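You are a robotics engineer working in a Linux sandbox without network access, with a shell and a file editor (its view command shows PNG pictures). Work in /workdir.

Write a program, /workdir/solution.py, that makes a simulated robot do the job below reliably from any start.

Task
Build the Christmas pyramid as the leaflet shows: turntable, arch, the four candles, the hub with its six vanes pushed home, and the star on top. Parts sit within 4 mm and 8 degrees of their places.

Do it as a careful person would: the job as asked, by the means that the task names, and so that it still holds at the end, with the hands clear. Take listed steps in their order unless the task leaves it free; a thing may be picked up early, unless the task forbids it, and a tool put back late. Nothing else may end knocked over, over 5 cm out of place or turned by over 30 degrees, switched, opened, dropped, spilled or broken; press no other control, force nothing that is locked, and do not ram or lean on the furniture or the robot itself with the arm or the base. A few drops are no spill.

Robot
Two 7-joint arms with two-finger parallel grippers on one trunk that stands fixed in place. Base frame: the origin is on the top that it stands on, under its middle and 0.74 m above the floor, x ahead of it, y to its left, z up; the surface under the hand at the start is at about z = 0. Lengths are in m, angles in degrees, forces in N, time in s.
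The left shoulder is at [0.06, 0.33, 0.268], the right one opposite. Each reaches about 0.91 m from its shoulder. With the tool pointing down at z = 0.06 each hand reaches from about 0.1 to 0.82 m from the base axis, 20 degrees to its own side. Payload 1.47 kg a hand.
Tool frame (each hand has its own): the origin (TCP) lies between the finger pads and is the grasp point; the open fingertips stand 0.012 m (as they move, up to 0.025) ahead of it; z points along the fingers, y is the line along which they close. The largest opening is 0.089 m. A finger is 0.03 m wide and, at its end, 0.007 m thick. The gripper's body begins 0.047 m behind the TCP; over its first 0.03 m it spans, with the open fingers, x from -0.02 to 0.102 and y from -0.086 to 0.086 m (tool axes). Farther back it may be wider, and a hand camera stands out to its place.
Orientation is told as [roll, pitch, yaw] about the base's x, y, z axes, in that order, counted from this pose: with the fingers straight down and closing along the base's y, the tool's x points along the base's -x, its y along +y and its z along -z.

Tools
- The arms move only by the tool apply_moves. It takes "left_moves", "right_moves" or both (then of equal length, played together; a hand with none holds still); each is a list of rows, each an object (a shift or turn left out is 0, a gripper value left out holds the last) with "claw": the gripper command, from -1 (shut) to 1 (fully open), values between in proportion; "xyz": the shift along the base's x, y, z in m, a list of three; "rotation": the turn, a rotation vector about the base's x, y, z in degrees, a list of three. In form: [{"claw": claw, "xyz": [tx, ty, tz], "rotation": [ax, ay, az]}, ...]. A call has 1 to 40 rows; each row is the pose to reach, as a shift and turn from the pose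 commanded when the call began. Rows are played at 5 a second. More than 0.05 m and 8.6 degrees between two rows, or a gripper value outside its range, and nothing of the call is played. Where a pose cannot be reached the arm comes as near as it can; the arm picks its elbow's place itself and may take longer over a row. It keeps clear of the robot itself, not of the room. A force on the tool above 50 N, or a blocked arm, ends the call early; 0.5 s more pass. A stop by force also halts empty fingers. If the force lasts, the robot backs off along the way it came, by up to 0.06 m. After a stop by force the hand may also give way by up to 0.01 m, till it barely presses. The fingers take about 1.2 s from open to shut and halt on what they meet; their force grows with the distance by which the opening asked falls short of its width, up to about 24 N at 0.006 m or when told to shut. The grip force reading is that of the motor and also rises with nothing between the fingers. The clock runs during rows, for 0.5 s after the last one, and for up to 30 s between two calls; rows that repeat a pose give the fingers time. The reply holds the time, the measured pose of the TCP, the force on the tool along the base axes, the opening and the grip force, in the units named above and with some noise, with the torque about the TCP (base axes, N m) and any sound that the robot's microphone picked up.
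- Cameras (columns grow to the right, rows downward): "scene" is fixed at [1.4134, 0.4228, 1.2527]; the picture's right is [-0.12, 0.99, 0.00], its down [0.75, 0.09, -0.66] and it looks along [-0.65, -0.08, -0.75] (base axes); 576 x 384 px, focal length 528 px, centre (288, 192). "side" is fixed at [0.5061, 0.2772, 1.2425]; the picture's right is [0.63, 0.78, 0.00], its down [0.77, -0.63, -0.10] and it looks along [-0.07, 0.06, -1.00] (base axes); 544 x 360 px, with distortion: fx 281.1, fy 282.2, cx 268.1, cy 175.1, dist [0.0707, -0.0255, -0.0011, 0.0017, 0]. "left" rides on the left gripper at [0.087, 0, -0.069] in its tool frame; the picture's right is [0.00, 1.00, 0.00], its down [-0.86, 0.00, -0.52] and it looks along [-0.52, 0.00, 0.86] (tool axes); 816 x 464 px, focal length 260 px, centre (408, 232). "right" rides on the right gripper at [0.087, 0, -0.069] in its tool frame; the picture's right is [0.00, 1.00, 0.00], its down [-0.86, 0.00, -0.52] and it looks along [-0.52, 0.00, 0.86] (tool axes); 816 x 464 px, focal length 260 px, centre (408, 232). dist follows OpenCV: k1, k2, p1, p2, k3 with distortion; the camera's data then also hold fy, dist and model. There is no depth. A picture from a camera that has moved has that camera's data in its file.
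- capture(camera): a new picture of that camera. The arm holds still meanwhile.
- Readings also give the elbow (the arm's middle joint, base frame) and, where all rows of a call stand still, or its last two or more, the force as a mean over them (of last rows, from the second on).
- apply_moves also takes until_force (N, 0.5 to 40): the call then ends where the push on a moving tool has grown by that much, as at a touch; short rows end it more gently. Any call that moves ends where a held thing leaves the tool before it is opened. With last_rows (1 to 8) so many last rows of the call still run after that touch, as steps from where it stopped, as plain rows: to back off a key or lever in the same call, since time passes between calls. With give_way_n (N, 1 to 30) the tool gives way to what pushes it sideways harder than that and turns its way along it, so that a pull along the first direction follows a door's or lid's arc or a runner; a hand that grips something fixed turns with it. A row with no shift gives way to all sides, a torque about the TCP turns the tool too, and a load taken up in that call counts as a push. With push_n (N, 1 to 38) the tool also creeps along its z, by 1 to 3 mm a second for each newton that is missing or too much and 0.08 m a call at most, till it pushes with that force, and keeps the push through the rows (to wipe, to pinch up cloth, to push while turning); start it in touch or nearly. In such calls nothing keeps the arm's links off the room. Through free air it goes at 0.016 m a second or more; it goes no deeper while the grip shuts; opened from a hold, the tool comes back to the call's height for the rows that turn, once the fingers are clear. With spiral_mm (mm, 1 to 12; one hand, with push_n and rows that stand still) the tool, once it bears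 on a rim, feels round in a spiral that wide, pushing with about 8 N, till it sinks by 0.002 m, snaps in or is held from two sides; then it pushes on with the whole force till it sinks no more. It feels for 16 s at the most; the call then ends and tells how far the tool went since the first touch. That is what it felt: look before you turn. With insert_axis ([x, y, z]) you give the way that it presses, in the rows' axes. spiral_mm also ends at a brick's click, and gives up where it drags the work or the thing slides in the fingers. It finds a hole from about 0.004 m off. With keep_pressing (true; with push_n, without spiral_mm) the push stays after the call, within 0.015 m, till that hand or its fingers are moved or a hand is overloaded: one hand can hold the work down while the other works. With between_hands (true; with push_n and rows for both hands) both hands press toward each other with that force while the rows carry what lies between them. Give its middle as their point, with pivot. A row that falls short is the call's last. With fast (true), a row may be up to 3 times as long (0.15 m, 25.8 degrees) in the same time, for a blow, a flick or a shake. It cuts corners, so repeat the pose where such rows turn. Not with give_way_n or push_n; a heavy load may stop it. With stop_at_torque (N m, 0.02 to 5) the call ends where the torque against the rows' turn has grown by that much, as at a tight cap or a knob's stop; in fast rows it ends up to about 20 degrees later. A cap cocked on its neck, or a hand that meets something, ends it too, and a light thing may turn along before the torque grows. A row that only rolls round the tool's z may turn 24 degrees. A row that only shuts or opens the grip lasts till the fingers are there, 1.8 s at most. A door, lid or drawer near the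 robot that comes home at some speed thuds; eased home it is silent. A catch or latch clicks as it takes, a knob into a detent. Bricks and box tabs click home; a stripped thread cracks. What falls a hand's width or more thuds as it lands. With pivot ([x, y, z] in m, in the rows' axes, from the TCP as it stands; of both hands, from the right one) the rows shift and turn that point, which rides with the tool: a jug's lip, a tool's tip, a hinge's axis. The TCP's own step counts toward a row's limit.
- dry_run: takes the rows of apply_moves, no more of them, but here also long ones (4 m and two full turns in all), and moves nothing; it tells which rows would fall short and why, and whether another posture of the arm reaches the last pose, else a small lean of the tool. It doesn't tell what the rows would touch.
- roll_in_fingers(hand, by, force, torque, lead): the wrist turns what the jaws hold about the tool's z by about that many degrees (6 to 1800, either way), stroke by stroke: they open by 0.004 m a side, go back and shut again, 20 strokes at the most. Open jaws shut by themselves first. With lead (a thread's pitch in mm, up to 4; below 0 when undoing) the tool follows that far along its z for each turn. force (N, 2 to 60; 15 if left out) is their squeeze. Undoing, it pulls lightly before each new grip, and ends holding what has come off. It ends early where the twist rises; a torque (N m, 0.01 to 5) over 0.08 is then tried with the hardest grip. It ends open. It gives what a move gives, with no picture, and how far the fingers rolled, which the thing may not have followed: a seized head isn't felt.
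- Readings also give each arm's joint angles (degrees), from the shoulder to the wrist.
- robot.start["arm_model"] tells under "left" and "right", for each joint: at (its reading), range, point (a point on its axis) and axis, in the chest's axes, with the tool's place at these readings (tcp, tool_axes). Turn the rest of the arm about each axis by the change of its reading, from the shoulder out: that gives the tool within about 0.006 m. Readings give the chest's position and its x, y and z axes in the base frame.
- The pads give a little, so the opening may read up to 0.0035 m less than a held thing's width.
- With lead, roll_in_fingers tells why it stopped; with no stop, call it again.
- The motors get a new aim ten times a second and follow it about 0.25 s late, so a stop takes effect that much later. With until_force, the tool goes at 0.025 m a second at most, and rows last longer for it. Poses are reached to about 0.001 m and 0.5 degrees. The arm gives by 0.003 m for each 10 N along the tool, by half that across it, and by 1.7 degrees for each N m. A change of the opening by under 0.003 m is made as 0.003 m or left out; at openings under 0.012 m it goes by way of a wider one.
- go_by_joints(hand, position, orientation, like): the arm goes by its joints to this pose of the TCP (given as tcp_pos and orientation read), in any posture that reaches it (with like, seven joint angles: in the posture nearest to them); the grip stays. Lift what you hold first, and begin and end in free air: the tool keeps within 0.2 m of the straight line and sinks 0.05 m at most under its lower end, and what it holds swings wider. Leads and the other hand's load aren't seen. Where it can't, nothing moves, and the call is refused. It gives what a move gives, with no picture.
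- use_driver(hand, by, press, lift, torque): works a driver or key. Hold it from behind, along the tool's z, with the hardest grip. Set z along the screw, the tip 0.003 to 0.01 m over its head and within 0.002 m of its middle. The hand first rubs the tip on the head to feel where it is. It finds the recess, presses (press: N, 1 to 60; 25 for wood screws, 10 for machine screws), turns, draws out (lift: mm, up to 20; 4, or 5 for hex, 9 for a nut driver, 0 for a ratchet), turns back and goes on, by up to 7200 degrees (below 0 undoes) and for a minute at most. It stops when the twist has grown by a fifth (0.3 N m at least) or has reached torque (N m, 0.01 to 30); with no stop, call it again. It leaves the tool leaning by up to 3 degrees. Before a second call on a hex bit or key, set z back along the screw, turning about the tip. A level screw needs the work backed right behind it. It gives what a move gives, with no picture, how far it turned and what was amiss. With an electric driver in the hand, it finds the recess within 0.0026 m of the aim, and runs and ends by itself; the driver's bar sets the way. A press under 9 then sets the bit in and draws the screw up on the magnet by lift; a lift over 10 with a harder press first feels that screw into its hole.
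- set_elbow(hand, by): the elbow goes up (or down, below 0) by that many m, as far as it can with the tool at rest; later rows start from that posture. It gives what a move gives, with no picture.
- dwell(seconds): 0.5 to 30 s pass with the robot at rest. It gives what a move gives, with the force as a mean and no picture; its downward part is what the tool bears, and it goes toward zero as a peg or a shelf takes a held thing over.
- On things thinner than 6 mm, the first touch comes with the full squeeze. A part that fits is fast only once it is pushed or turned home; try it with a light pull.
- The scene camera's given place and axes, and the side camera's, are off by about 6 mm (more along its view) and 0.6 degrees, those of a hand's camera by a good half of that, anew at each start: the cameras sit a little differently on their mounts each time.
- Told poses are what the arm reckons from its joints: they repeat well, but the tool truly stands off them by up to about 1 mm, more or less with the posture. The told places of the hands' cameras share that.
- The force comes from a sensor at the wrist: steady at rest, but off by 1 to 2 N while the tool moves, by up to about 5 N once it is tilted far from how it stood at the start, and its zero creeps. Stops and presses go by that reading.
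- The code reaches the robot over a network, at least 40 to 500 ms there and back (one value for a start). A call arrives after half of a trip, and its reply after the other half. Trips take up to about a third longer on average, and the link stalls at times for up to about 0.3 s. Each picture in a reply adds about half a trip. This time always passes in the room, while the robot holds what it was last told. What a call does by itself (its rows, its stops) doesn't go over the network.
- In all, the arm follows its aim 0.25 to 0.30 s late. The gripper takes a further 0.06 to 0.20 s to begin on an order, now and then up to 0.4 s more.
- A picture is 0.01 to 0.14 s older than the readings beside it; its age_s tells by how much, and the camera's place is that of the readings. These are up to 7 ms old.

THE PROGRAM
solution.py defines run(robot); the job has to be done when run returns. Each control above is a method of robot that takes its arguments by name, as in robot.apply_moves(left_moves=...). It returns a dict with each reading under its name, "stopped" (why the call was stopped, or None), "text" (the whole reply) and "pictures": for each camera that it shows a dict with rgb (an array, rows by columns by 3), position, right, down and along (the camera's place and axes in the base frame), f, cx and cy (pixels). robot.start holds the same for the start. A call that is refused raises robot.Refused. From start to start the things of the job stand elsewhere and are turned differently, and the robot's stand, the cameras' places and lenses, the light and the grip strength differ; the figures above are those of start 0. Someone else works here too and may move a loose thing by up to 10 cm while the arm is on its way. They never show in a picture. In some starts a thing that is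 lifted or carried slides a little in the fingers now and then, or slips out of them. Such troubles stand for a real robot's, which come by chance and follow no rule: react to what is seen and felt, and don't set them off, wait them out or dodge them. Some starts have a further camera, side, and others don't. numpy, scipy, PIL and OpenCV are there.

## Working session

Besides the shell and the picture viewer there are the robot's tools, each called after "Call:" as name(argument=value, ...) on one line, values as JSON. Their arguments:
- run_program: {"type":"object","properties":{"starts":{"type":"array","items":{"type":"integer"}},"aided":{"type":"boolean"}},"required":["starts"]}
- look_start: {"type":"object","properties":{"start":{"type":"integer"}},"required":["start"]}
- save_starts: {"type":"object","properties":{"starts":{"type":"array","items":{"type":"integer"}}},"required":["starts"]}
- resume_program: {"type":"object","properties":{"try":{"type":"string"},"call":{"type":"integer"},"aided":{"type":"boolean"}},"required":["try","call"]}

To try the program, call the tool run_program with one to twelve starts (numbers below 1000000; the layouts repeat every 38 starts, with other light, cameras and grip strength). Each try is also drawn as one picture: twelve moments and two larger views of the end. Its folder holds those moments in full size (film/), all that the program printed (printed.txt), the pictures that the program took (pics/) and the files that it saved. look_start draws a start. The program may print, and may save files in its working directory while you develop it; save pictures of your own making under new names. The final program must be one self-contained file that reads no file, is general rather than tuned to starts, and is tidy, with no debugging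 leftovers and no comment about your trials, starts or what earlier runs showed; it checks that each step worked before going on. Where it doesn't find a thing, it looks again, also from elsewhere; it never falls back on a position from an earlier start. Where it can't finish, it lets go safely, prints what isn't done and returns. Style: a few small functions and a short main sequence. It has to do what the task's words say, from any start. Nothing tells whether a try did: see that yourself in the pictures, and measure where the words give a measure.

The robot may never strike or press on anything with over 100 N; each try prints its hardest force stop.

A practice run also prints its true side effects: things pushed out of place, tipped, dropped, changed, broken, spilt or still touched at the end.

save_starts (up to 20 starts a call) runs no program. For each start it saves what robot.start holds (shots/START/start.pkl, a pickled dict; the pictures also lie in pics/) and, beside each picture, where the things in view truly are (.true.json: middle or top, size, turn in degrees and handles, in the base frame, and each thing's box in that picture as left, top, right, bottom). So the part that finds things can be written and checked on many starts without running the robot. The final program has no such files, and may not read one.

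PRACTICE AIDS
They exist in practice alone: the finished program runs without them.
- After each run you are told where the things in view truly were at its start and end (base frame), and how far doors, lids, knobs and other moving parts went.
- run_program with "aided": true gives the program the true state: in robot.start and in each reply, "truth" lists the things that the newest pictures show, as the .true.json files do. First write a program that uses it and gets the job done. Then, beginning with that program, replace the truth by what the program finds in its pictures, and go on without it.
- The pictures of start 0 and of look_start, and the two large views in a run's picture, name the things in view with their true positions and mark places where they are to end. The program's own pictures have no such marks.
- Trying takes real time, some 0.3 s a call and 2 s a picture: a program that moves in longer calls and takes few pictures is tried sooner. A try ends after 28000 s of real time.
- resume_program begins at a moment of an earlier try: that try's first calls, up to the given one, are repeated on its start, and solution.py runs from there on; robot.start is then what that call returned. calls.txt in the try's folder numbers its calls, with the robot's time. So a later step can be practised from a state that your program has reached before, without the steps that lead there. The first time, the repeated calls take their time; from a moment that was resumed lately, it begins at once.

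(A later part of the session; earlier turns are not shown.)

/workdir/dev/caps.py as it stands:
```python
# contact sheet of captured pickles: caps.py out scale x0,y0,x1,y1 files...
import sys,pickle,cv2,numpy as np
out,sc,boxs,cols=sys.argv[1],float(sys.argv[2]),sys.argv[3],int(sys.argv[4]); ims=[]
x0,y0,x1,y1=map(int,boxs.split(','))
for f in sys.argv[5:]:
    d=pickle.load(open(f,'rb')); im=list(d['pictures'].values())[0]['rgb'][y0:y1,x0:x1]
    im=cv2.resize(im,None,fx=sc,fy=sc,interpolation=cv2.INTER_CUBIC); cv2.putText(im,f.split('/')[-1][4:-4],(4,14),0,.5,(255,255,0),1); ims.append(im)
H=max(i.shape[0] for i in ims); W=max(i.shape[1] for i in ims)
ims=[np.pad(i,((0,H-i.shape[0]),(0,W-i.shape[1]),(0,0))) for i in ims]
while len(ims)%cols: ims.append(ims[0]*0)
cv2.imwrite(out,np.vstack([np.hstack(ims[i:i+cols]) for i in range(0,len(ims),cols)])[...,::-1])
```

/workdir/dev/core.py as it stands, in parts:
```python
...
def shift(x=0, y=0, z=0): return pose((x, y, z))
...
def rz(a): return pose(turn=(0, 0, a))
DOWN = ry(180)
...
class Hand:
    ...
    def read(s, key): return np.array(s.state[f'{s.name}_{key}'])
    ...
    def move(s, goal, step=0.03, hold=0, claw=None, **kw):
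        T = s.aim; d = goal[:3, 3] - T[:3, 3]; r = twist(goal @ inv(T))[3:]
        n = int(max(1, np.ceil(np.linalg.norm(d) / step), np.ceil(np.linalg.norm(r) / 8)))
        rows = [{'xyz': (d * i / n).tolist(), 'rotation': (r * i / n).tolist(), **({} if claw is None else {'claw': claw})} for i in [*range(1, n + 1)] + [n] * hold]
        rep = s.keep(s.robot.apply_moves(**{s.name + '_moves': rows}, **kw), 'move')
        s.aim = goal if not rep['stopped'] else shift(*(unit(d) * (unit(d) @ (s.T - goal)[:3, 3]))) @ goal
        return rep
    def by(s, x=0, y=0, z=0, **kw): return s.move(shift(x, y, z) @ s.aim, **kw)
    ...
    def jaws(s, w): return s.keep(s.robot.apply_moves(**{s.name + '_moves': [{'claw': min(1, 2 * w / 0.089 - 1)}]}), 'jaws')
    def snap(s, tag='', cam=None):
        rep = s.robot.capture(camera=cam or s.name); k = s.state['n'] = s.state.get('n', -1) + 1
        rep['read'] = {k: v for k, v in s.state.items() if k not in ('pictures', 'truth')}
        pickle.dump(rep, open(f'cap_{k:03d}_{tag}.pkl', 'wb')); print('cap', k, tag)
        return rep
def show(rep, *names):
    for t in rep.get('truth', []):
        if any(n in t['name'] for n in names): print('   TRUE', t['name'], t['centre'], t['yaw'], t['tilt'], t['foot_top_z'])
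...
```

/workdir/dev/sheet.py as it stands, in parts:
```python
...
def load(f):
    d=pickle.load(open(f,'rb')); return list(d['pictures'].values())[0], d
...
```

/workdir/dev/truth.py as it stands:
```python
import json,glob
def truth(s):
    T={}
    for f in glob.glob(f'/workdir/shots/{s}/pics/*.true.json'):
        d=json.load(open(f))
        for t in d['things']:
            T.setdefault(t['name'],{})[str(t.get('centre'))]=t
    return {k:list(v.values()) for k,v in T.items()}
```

Call:
resume_program(try="013_start2", call=80, aided=true)

```text
start 2: the program ran to its end; ended at 188 s after 18 calls; force stops 0; side effects: pyramid vane is still touched; picture: runs/014_start2/film.png
truly, at the start (base frame, m): pyramid turntable middle [0.554, 0.129, 0.098], turned -54.0 degrees; pyramid arch middle [0.141, 0.098, 0.094], turned 53.0 degrees; pyramid hub middle [0.412, 0.026, 0.019], turned 29.0 degrees; pyramid star middle [0.236, -0.185, 0.026], turned 44.0 degrees; pyramid vane middle [0.679, 0.304, 0.055], turned -19.0 degrees; pyramid vane middle [0.699, 0.361, 0.055], turned -19.0 degrees; pyramid vane middle [0.719, 0.417, 0.055], turned -19.0 degrees; pyramid vane middle [0.632, 0.321, 0.055], turned -19.0 degrees; pyramid vane middle [0.652, 0.377, 0.055], turned -19.0 degrees; pyramid vane middle [0.672, 0.434, 0.055], turned -19.0 degrees; pyramid candle middle [0.496, 0.397, 0.049], turned 45.0 degrees; pyramid candle middle [0.526, 0.427, 0.049], turned 45.0 degrees; pyramid candle middle [0.555, 0.456, 0.049], turned 45.0 degrees; pyramid candle middle [0.585, 0.486, 0.049], turned 45.0 degrees; pyramid base middle [0.4, 0.237, 0.019], turned 45.0 degrees; candle block middle [0.54, 0.442, 0.012], turned 45.0 degrees
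truly, at the end (base frame, m): pyramid turntable middle [0.4, 0.237, 0.12], turned -52.0 degrees; pyramid arch middle [0.4, 0.237, 0.102], turned 45.0 degrees; pyramid hub middle [0.4, 0.237, 0.217], turned 45.0 degrees; pyramid star middle [0.236, -0.185, 0.026], turned 44.0 degrees; pyramid vane middle [0.682, 0.304, 0.055], turned -19.0 degrees; pyramid vane middle [0.701, 0.36, 0.055], turned -19.0 degrees; pyramid vane middle [0.72, 0.417, 0.055], turned -19.0 degrees; pyramid vane middle [0.455, 0.291, 0.212], turned 45.0 degrees; pyramid vane middle [0.653, 0.377, 0.055], turned -19.0 degrees; pyramid vane middle [0.673, 0.433, 0.055], turned -19.0 degrees; pyramid candle middle [0.4, 0.318, 0.057], turned 134.0 degrees; pyramid candle middle [0.526, 0.427, 0.049], turned 45.0 degrees; pyramid candle middle [0.556, 0.456, 0.049], turned 45.0 degrees; pyramid candle middle [0.585, 0.486, 0.049], turned 45.0 degrees; pyramid base middle [0.4, 0.237, 0.019], turned 45.0 degrees; candle block middle [0.541, 0.442, 0.012], turned 45.0 degrees
```

```bash
cd /workdir; cat runs/014_start2/log.txt; tail -2 runs/014_start2/calls.txt;  python dev/caps.py tmp/a.png 1.3 200,0,616,464 3 runs/014_start2/cap_*.pkl
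```

```text
like [  39.  -21.   -0.  126.   -0.   75. -141.]
go right t 157.4 stop  [ 0.3497 -0.1001  0.2994] [0.1 0.  0. ] F [ 0.2 -0.5  0.5] M [0.05 0.03 0.  ] w 0.0499 {}
move left t 158.8 stop  [0.3998 0.2375 0.3301] [  0.   -0.1 -45. ] F [-0.3  0.6 -0.3] M [-0.06 -0.03  0.01] w 0.0883 {}
like [-0. 19.  1. 82. -0. 79. 72.]
go left t 161.4 stop  [0.6325 0.3211 0.2901] [   0.    -0.1 -109.1] F [-0.4  0.  -0.2] M [ 0.   -0.06 -0.01] w 0.0883 {}
jaws left t 163.4 stop  [0.6324 0.3214 0.2898] [   0.    -0.1 -109. ] F [-0.5  0.3 -0.6] M [-0.04 -0.08 -0.01] w 0.0245 {}
move left t 165.4 stop  [0.6322 0.321  0.1505] [   0.    -0.1 -109. ] F [-0.1  0.2  0.2] M [-0.04 -0.02 -0.01] w 0.0245 {}
cap 0 hover
move left t 167.6 stop  [0.6323 0.3212 0.0899] [  -0.1   -0.1 -109. ] F [ 0.   0.1 -0.3] M [-0.01 -0.01  0.  ] w 0.0245 {}
cap 1 around
jaws left t 170.0 stop  [0.6321 0.3212 0.0904] [   0.    -0.1 -109. ] F [ 0.   0.  -0.1] M [-0.01  0.   -0.01] w 0.0031 {}
cap 2 grip
move left t 172.7 stop  [0.632  0.3212 0.1101] [   0.    -0.1 -109. ] F [-0.1  0.3 -0.4] M [-0.04 -0.03 -0.01] w 0.0031 {}
move left t 175.0 stop  [0.6316 0.3215 0.3088] [  -0.2   -0.2 -109. ] F [-0.5  0.1 -0.8] M [-0.02 -0.07  0.  ] w 0.0031 {}
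cap 3 held
   TRUE pyramid vane [0.682, 0.304, 0.055] -19.0 95 [0.012, 0.098]
   TRUE pyramid vane [0.701, 0.36, 0.055] -19.0 94 [0.012, 0.098]
   TRUE pyramid vane [0.72, 0.417, 0.055] -19.0 94 [0.012, 0.098]
   TRUE pyramid vane [0.632, 0.321, 0.275] 135.0 90 [0.232, 0.318]
   TRUE pyramid vane [0.653, 0.377, 0.055] -19.0 94 [0.012, 0.098]
   TRUE pyramid vane [0.673, 0.433, 0.055] -19.0 93 [0.012, 0.098]
   TRUE vane rack [0.675, 0.369, 0.013] 71.0 0 [0.0, 0.025]
[[-0.4056  0.8614 -0.3058  0.4882]
 [ 0.4056 -0.1302 -0.9047  0.4257]
 [-0.8192 -0.491  -0.2965  0.2618]
 [ 0.      0.      0.      1.    ]]
like [-19.  62.  -3.  55.  46. 145. 163.]
go left t 178.8 stop  [0.5036 0.3398 0.2124] [-90.   35.1 -45. ] F [-0.2  1.4  0.1] M [ 0.04 -0.04  0.17] w 0.0031 {}
move left t 181.0 stop  [0.4793 0.3163 0.2123] [-89.9  35.1 -45. ] F [-0.1  1.3  0.2] M [ 0.06 -0.05  0.14] w 0.0031 {}
cap 4 before
   TRUE pyramid hub [0.4, 0.237, 0.217] 45.0 0 [0.198, 0.237]
   TRUE pyramid vane [0.682, 0.304, 0.055] -19.0 95 [0.012, 0.098]
   TRUE pyramid vane [0.701, 0.36, 0.055] -19.0 94 [0.012, 0.098]
   TRUE pyramid vane [0.72, 0.417, 0.055] -19.0 94 [0.012, 0.098]
   TRUE pyramid vane [0.455, 0.291, 0.212] 45.0 145 [0.198, 0.225]
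   TRUE pyramid vane [0.653, 0.377, 0.055] -19.0 94 [0.012, 0.098]
   TRUE pyramid vane [0.673, 0.433, 0.055] -19.0 93 [0.012, 0.098]
like [60. 45. -2. 44.  2. 91. 43.]
go right t 187.2 stop  [0.3995 0.2375 0.2756] [  -0.1   -0.1 -165.1] F [ 0.3 -0.4  0.8] M [0.06 0.03 0.  ] w 0.0499 {}
cap 5 before
97 187.2 s go_by_joints
98 187.6 s capture
```

View /workdir/tmp/a.png

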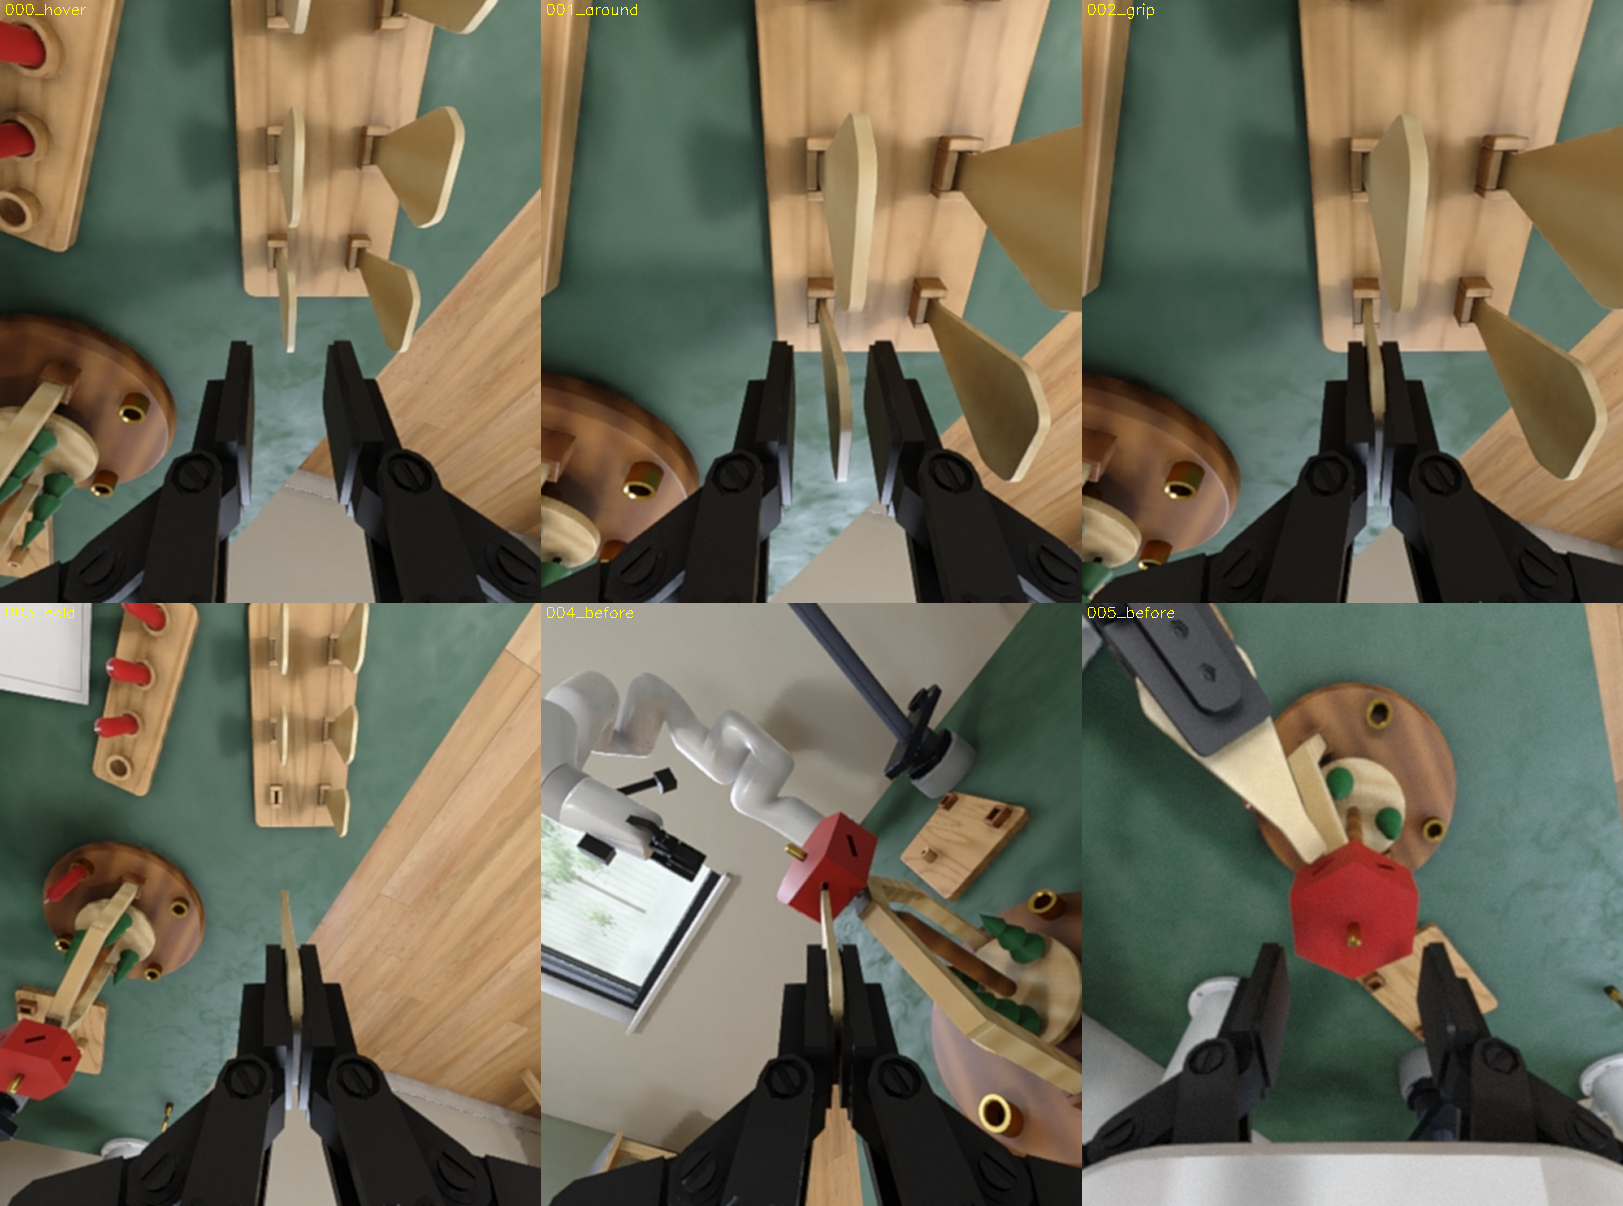

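```bash
cd /workdir; cat > dev/p6.py <<'E'
def main(robot, L, R):
    for f in (1.5, 2, 3, 4, 5, 8):
        rep = L.move(L.aim @ shift(z=0.012), step=0.0005, until_force=f); print(rep['text'][-300:].replace('\n',' | ')); show(R.snap('push'), 'hub', 'base', 'arch', 'turn'); 
        T = L.T; print('r', np.hypot(T[0,3]-.4, T[1,3]-.237) - 0.078, 'tab end')
        if np.hypot(T[0,3]-.4, T[1,3]-.237) - 0.078 < 0.005: break
    L.snap('end'); R.snap('scene', 'scene')
E
cat dev/core.py dev/p6.py > solution.py
```

```text
(no output)
```

Call:
resume_program(try="014_start2", call=97, aided=true)

```text
start 2: the program ran to its end; ended at 206 s after 8 calls; force stops 0; side effects: pyramid vane is still touched; picture: runs/015_start2/film.png
truly, at the start (base frame, m): pyramid turntable middle [0.554, 0.129, 0.098], turned -54.0 degrees; pyramid arch middle [0.141, 0.098, 0.094], turned 53.0 degrees; pyramid hub middle [0.412, 0.026, 0.019], turned 29.0 degrees; pyramid star middle [0.236, -0.185, 0.026], turned 44.0 degrees; pyramid vane middle [0.679, 0.304, 0.055], turned -19.0 degrees; pyramid vane middle [0.699, 0.361, 0.055], turned -19.0 degrees; pyramid vane middle [0.719, 0.417, 0.055], turned -19.0 degrees; pyramid vane middle [0.632, 0.321, 0.055], turned -19.0 degrees; pyramid vane middle [0.652, 0.377, 0.055], turned -19.0 degrees; pyramid vane middle [0.672, 0.434, 0.055], turned -19.0 degrees; pyramid candle middle [0.496, 0.397, 0.049], turned 45.0 degrees; pyramid candle middle [0.526, 0.427, 0.049], turned 45.0 degrees; pyramid candle middle [0.555, 0.456, 0.049], turned 45.0 degrees; pyramid candle middle [0.585, 0.486, 0.049], turned 45.0 degrees; pyramid base middle [0.4, 0.237, 0.019], turned 45.0 degrees; candle block middle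 [0.54, 0.442, 0.012], turned 45.0 degrees
truly, at the end (base frame, m): pyramid turntable middle [0.395, 0.232, 0.12], turned -52.0 degrees; pyramid arch middle [0.396, 0.233, 0.107], turned 45.0 degrees; pyramid hub middle [0.39, 0.226, 0.217], turned 46.0 degrees; pyramid star middle [0.236, -0.185, 0.026], turned 44.0 degrees; pyramid vane middle [0.682, 0.304, 0.055], turned -19.0 degrees; pyramid vane middle [0.701, 0.36, 0.055], turned -19.0 degrees; pyramid vane middle [0.72, 0.417, 0.055], turned -19.0 degrees; pyramid vane middle [0.433, 0.269, 0.212], turned 45.0 degrees; pyramid vane middle [0.653, 0.377, 0.055], turned -19.0 degrees; pyramid vane middle [0.673, 0.433, 0.055], turned -19.0 degrees; pyramid candle middle [0.4, 0.318, 0.057], turned 134.0 degrees; pyramid candle middle [0.526, 0.427, 0.049], turned 45.0 degrees; pyramid candle middle [0.556, 0.456, 0.049], turned 45.0 degrees; pyramid candle middle [0.585, 0.486, 0.049], turned 45.0 degrees; pyramid base middle [0.4, 0.237, 0.019], turned 45.0 degrees; candle block middle [0.541, 0.442, 0.012], turned 45.0 degrees
```

```bash
cd /workdir; cat runs/015_start2/log.txt | cut -c1-330; tail -2 runs/015_start2/calls.txt;  python dev/caps.py tmp/a.png 1.3 250,50,566,364 4 runs/015_start2/cap_*.pkl
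```

```text
move left t 192.9 stop  [0.4707 0.3074 0.2118] [-89.9  35.  -45. ] F [0.2 0.9 0. ] M [ 0.04 -0.03  0.09] w 0.0031 {}
dth: 0.0499 | right_gripper_force: 0.0 | right_joint angles: [61.0, 45.1, -4.4, 43.9, 3.3, 91.2, 43.0] | right_elbow: [0.182, -0.118, 0.4381] | left joints allow a turn about the tool's z of: [360.0, -30.0] | chest position: [0.0001, 0.0, 0.2681] | chest axes: [[1.0, 0.0, 0.0], [0.0, 1.0, 0.0], [0.0, 0.0, 1.0]]
cap 0 push
   TRUE pyramid turntable [0.4, 0.237, 0.12] -53.0 0 [0.022, 0.218]
   TRUE pyramid arch [0.4, 0.237, 0.102] 45.0 0 [0.02, 0.184]
   TRUE pyramid hub [0.4, 0.237, 0.217] 44.0 0 [0.198, 0.237]
   TRUE pyramid base [0.4, 0.237, 0.019] 45.0 0 [0.0, 0.038]
r 0.021772992337606073 tab end
move left t 199.3 stop  [0.4629 0.2994 0.2119] [-90.  35. -45.] F [-0.2  1.1  0.3] M [ 0.03 -0.03  0.14] w 0.0031 {}
dth: 0.0499 | right_gripper_force: 0.0 | right_joint angles: [61.0, 45.1, -4.4, 43.9, 3.3, 91.2, 43.0] | right_elbow: [0.182, -0.118, 0.4381] | left joints allow a turn about the tool's z of: [360.0, -30.0] | chest position: [0.0001, 0.0, 0.2681] | chest axes: [[1.0, 0.0, 0.0], [0.0, 1.0, 0.0], [0.0, 0.0, 1.0]]
cap 1 push
   TRUE pyramid turntable [0.398, 0.234, 0.12] -53.0 2 [0.02, 0.22]
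   TRUE pyramid arch [0.398, 0.235, 0.104] 45.0 2 [0.02, 0.188]
   TRUE pyramid hub [0.395, 0.232, 0.217] 45.0 0 [0.198, 0.237]
   TRUE pyramid base [0.4, 0.237, 0.019] 45.0 0 [0.0, 0.038]
r 0.010601185093654333 tab end
move left t 204.5 stop stopped in row 19 (left hand): the force on the tool changed by as muc [0.4576 0.2943 0.2126] [-89.9  35.1 -45. ] F [0.6 2.6 0.7] M [ 0.07 -0.03  0.17] w 0.0031 {}
bout the tool's z of: [360.0, -30.0] | chest position: [0.0001, 0.0, 0.2681] | chest axes: [[1.0, 0.0, 0.0], [0.0, 1.0, 0.0], [0.0, 0.0, 1.0]] | stopped in row 19 (left hand): the force on the tool changed by as much as was asked; the commanded pose now lies on the row's line, as far along as the tool got
cap 2 push
   TRUE pyramid turntable [0.395, 0.232, 0.12] -52.0 5 [0.018, 0.222]
   TRUE pyramid arch [0.396, 0.233, 0.107] 45.0 4 [0.02, 0.194]
   TRUE pyramid hub [0.39, 0.226, 0.217] 46.0 1 [0.197, 0.237]
   TRUE pyramid base [0.4, 0.237, 0.019] 45.0 0 [0.0, 0.038]
r 0.003246846092633038 tab end
cap 3 end
cap 4 scene
104 205.5 s capture
105 206.1 s capture
```

View /workdir/tmp/a.png

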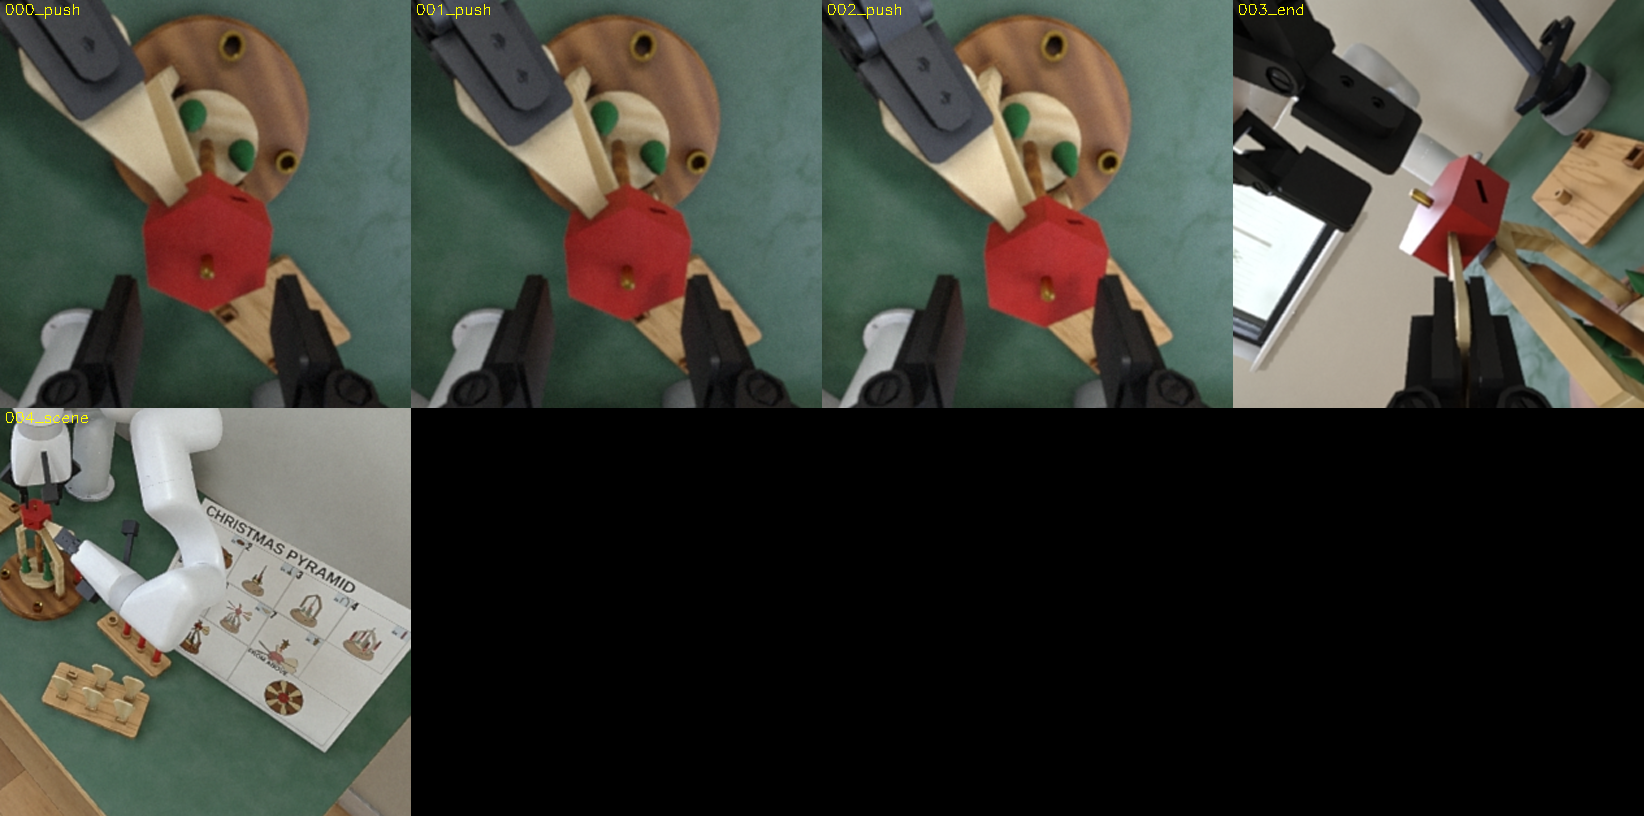

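```bash
cd /workdir; cat > dev/p7.py <<'E'
def main(robot, L, R):
    R.jaws(0.07); R.move(shift(.4, .237, 0.241) @ rz(-165) @ DOWN, step=0.01, hold=2); R.snap('around'); R.jaws(0); show(R.snap('hold'), 'hub'); L.snap('hold')
    L.move(L.aim @ shift(z=0.013), step=0.001, until_force=3)
    for i in range(14):
        rep = L.move(L.aim @ shift(z=0.0015), hold=3)
        T = L.T; print('      tab end r', round(np.hypot(T[0,3]-.4, T[1,3]-.237) - 0.078, 4), 'Fn', np.round(L.read('force') @ [.707,.707,0],1), 'R', R.read('tcp_pos'), R.read('force'), [l for l in rep['text'].split('\n') if 'sound' in l or 'click' in l])
        if L.read('force') @ [.707,.707,0] > 20: break
    rep = R.snap('push'); show(rep, 'hub', 'arch', 'turn'); print([t for t in rep['truth'] if 'vane' in t['name'] and t['centre'][2] > .1])
    L.jaws(0.015); L.move(L.aim @ shift(z=-0.05), step=0.01); L.snap('free'); R.jaws(0.07); R.by(z=0.03)
    rep = R.snap('free'); show(rep, 'hub', 'arch', 'turn'); print([t for t in rep['truth'] if 'vane' in t['name'] and t['centre'][2] > .1])
E
cat dev/core.py dev/p7.py > solution.py
```

```text
(no output)
```

Call:
resume_program(try="014_start2", call=97, aided=true)

```text
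start 2: the program ran to its end; ended at 232 s after 28 calls; force stops 0; side effects: none; picture: runs/016_start2/film.png
truly, at the start (base frame, m): pyramid turntable middle [0.554, 0.129, 0.098], turned -54.0 degrees; pyramid arch middle [0.141, 0.098, 0.094], turned 53.0 degrees; pyramid hub middle [0.412, 0.026, 0.019], turned 29.0 degrees; pyramid star middle [0.236, -0.185, 0.026], turned 44.0 degrees; pyramid vane middle [0.679, 0.304, 0.055], turned -19.0 degrees; pyramid vane middle [0.699, 0.361, 0.055], turned -19.0 degrees; pyramid vane middle [0.719, 0.417, 0.055], turned -19.0 degrees; pyramid vane middle [0.632, 0.321, 0.055], turned -19.0 degrees; pyramid vane middle [0.652, 0.377, 0.055], turned -19.0 degrees; pyramid vane middle [0.672, 0.434, 0.055], turned -19.0 degrees; pyramid candle middle [0.496, 0.397, 0.049], turned 45.0 degrees; pyramid candle middle [0.526, 0.427, 0.049], turned 45.0 degrees; pyramid candle middle [0.555, 0.456, 0.049], turned 45.0 degrees; pyramid candle middle [0.585, 0.486, 0.049], turned 45.0 degrees; pyramid base middle [0.4, 0.237, 0.019], turned 45.0 degrees; candle block middle [0.54, 0.442, 0.012], turned 45.0 degrees
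truly, at the end (base frame, m): pyramid turntable middle [0.4, 0.236, 0.12], turned -53.0 degrees; pyramid arch middle [0.399, 0.237, 0.102], turned 45.0 degrees; pyramid hub middle [0.4, 0.237, 0.217], turned 45.0 degrees; pyramid star middle [0.236, -0.185, 0.026], turned 44.0 degrees; pyramid vane middle [0.682, 0.304, 0.055], turned -19.0 degrees; pyramid vane middle [0.701, 0.36, 0.055], turned -19.0 degrees; pyramid vane middle [0.72, 0.417, 0.055], turned -19.0 degrees; pyramid vane middle [0.44, 0.276, 0.21], turned 44.0 degrees; pyramid vane middle [0.653, 0.377, 0.055], turned -19.0 degrees; pyramid vane middle [0.673, 0.433, 0.055], turned -19.0 degrees; pyramid candle middle [0.4, 0.318, 0.057], turned 134.0 degrees; pyramid candle middle [0.526, 0.427, 0.049], turned 45.0 degrees; pyramid candle middle [0.556, 0.456, 0.049], turned 45.0 degrees; pyramid candle middle [0.585, 0.486, 0.049], turned 45.0 degrees; pyramid base middle [0.4, 0.237, 0.019], turned 45.0 degrees; candle block middle [0.541, 0.442, 0.012], turned 45.0 degrees
```

```bash
cd /workdir; cat runs/016_start2/log.txt | grep -v '^move left.*stop  ' | cut -c1-330; tail -2 runs/016_start2/calls.txt;  python dev/caps.py tmp/a.png 1.3 200,50,616,414 3 runs/016_start2/cap_*.pkl
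```

```text
jaws right t 188.9 stop  [0.3994 0.2373 0.2753] [  -0.1   -0.1 -165.1] F [ 0.3 -0.2  0.8] M [0.02 0.04 0.  ] w 0.0701 {}
move right t 191.2 stop  [0.4005 0.2364 0.2407] [  -0.1   -0.1 -165.1] F [ 0.2 -0.6  0.7] M [0.08 0.02 0.  ] w 0.0701 {}
cap 0 around
jaws right t 194.0 stop  [0.4008 0.2369 0.2405] [   0.     0.2 -165.1] F [ 0.3 -0.2  0.8] M [0.03 0.04 0.  ] w 0.0561 {}
cap 1 hold
   TRUE pyramid hub [0.4, 0.237, 0.217] 45.0 1 [0.197, 0.237]
cap 2 hold
      tab end r 0.02 Fn 0.4 R [0.4008 0.2368 0.2405] [ 0.5 -0.3  1.1] []
      tab end r 0.0186 Fn 0.6 R [0.4008 0.2368 0.2405] [ 0.4 -0.6  0.7] []
      tab end r 0.0172 Fn 1.1 R [0.4006 0.2365 0.2409] [ 0.4 -0.7  1.3] []
      tab end r 0.0155 Fn 2.3 R [0.4003 0.2365 0.2406] [-0.9 -1.4  1.2] []
      tab end r 0.0142 Fn 3.3 R [0.4002 0.2363 0.2405] [-1.4 -1.8  1.1] []
      tab end r 0.0128 Fn 3.4 R [0.4    0.2363 0.2405] [-1.7 -1.8  0.9] []
      tab end r 0.0117 Fn 4.4 R [0.3996 0.2361 0.2405] [-2.5 -2.6  1.1] []
      tab end r 0.0111 Fn 6.0 R [0.3992 0.2358 0.2406] [-3.4 -4.2  1.2] []
      tab end r 0.0103 Fn 8.3 R [0.3986 0.2354 0.2406] [-4.8 -5.5  1.9] []
      tab end r 0.0096 Fn 10.2 R [0.3982 0.235  0.2406] [-6.  -7.6  2.2] []
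      tab end r 0.0091 Fn 12.1 R [0.3977 0.235  0.2408] [-7.4 -8.   2.7] []
      tab end r 0.0086 Fn 13.9 R [0.3972 0.2348 0.2408] [-8.5 -9.2  2.9] []
      tab end r 0.0078 Fn 16.1 R [0.3966 0.2345 0.2407] [ -9.5 -10.5   3.4] []
      tab end r 0.0073 Fn 17.5 R [0.3965 0.2341 0.2407] [-10.3 -12.2   3.9] []
cap 3 push
   TRUE pyramid turntable [0.398, 0.235, 0.12] -53.0 2 [0.021, 0.22]
   TRUE pyramid arch [0.398, 0.236, 0.104] 45.0 2 [0.02, 0.188]
   TRUE pyramid hub [0.395, 0.234, 0.217] 45.0 2 [0.197, 0.238]
[{'name': 'pyramid vane', 'centre': [0.435, 0.273, 0.211], 'size': [0.086, 0.042, 0.003], 'yaw': 45.0, 'tilt': 145, 'foot_top_z': [0.197, 0.225]}]
jaws left t 225.2 stop  [0.4548 0.2917 0.2119] [-90.2  35.  -45.2] F [-0.6  0.8  0.3] M [ 0.05 -0.06  0.16] w 0.0149 {}
cap 4 free
jaws right t 229.4 stop  [0.4004 0.2364 0.2404] [   0.     0.2 -165.1] F [ 0.1 -0.1  0.6] M [0.02 0.01 0.  ] w 0.0704 {}
move right t 230.8 stop  [0.4007 0.2368 0.2703] [   0.     0.2 -165.2] F [ 0.6 -0.2  0.1] M [0.03 0.08 0.01] w 0.0704 {}
cap 5 free
   TRUE pyramid turntable [0.4, 0.236, 0.12] -53.0 0 [0.022, 0.218]
   TRUE pyramid arch [0.399, 0.237, 0.102] 45.0 0 [0.02, 0.184]
   TRUE pyramid hub [0.4, 0.237, 0.217] 45.0 2 [0.197, 0.238]
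[{'name': 'pyramid vane', 'centre': [0.44, 0.276, 0.21], 'size': [0.086, 0.042, 0.003], 'yaw': 44.0, 'tilt': 144, 'foot_top_z': [0.196, 0.224]}]
124 230.8 s apply_moves
125 231.2 s capture
```

View /workdir/tmp/a.png

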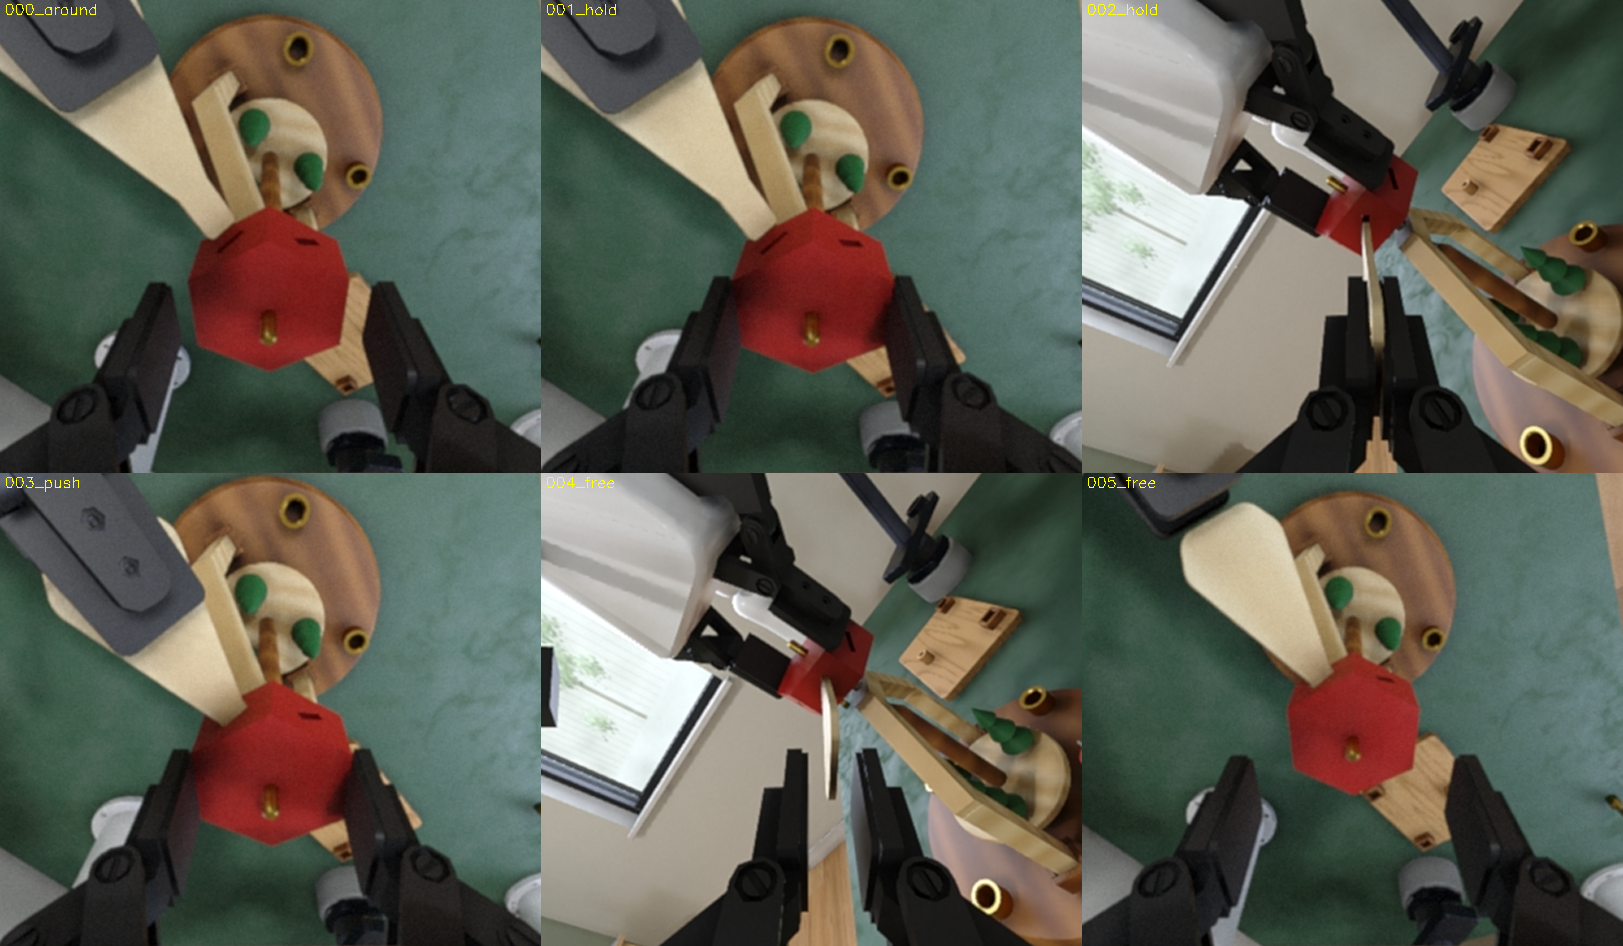

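```bash
cd /workdir; cat > tmp/col.py <<'E'
import sys,pickle; sys.path.insert(0,'dev')
from truth import *; import numpy as np, cv2
rows=[]
for s in range(0,38,3):
    d=pickle.load(open(f'shots/{s}/start.pkl','rb'))
    im=cv2.resize(d['pictures']['right']['rgb'],None,fx=.5,fy=.5,interpolation=cv2.INTER_AREA); rows.append(im)
    im=cv2.resize(d['pictures']['left']['rgb'],None,fx=.5,fy=.5,interpolation=cv2.INTER_AREA); rows.append(im)
rows=rows[:24]
cv2.imwrite('tmp/a.png',np.vstack([np.hstack(rows[i:i+4]) for i in range(0,24,4)])[...,::-1])
E
python tmp/col.py; grep -n "def \|dict(" tmp/m[2-6].py | cut -c1-260
```

```text
tmp/m2.py:5:def go(V,b,fn,dims,sig,out,reach=(6,4,3,2,2,1.5,1.5,1.5),**kw):
tmp/m2.py:10:def hub(d):
tmp/m2.py:19:    go(V,Node(pose([.412,.026,0],[0,0,29])),hub,dict(a=[28,1],H=[26,2],sz=[13,2],pitch=[30,5],sw=[12,2],st=[3.4,1],pr=[2.5,1],pz=[38.5,1],pc=[.7,.2]),[.002,.002,0,0,0,2],'tmp/a.png',sc=2.5,cols=3)
tmp/m2.py:20:    def star(d):
tmp/m2.py:26:    go(V,Node(pose([.236,-.185,0],[0,0,44])),star,dict(r=[8,1],h=[14,3],ri=[9,2],ro=[21,1],cz=[30,2],t=[4,1]),[.002,.002,0,0,0,2],'tmp/b.png',sc=4,cols=3)
tmp/m3.py:4:def tt(d):
tmp/m3.py:11:D=dict(p0=[27,4],p1=[33,4],R=[46,1],cr=[7,1],c1=[128,8],c2=[136,8],sr=[3,.5],top=[196,1],tc=[3,1],tr=[1.5,.5],tR=[30,3],ta=[90,20],r1=[11,2],z1=[40,4],h=[24,3],r2=[9,2],z2=[55,4],r3=[6.5,2],z3=[68,4],z4=[90,5])
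tmp/m3.py:22:def arch(d):
tmp/m3.py:29:D=dict(x0=[58,1],x1=[70,1],t=[14,1],tw=[15,3],z4=[150,4],top=[164,1],z1=[108,6],z0=[103,6],hr=[3.6,1])
tmp/m4.py:4:def tt(d):
tmp/m4.py:10:D=dict(p0=[20,1],p1=[26,1],R=[46,1],cr=[7,1],c1=[128,8],c2=[136,8],sr=[3,.5],top=[196,0],tc=[3,1],tr=[1.5,.5],tR=[31,1],r1=[12.5,1],z1=[33,2],q1=[6,1],r2=[10,1],z2=[49,2],q2=[4,1],r3=[7,1],z3=[65,2],z4=[82,2])
tmp/m4.py:15:def vane_solids(d):
tmp/m4.py:17:def rbox(w,d,z0,z1,r):
tmp/m4.py:20:def rack(d):
tmp/m4.py:27:D=dict(w0=[6,1],z0=[14,3],w1=[21,1],z1=[76,3],w2=[15,2],t=[3,.5],L=[190,10],W=[95,8],H=[12,.5],r=[6,2],sw=[20,2],sd=[11,2],sz=[24,2])
tmp/m4.py:29:def crack(d):
tmp/m4.py:35:D=dict(L=[170,2],W=[55,2],H=[12,.5],r=[6,2],cr=[7,.5],c1=[74,3],c2=[81,2],r2=[1.5,1],sr=[11,1],sz=[24,1])
tmp/m6.py:5:def toolT(rd,h):
```

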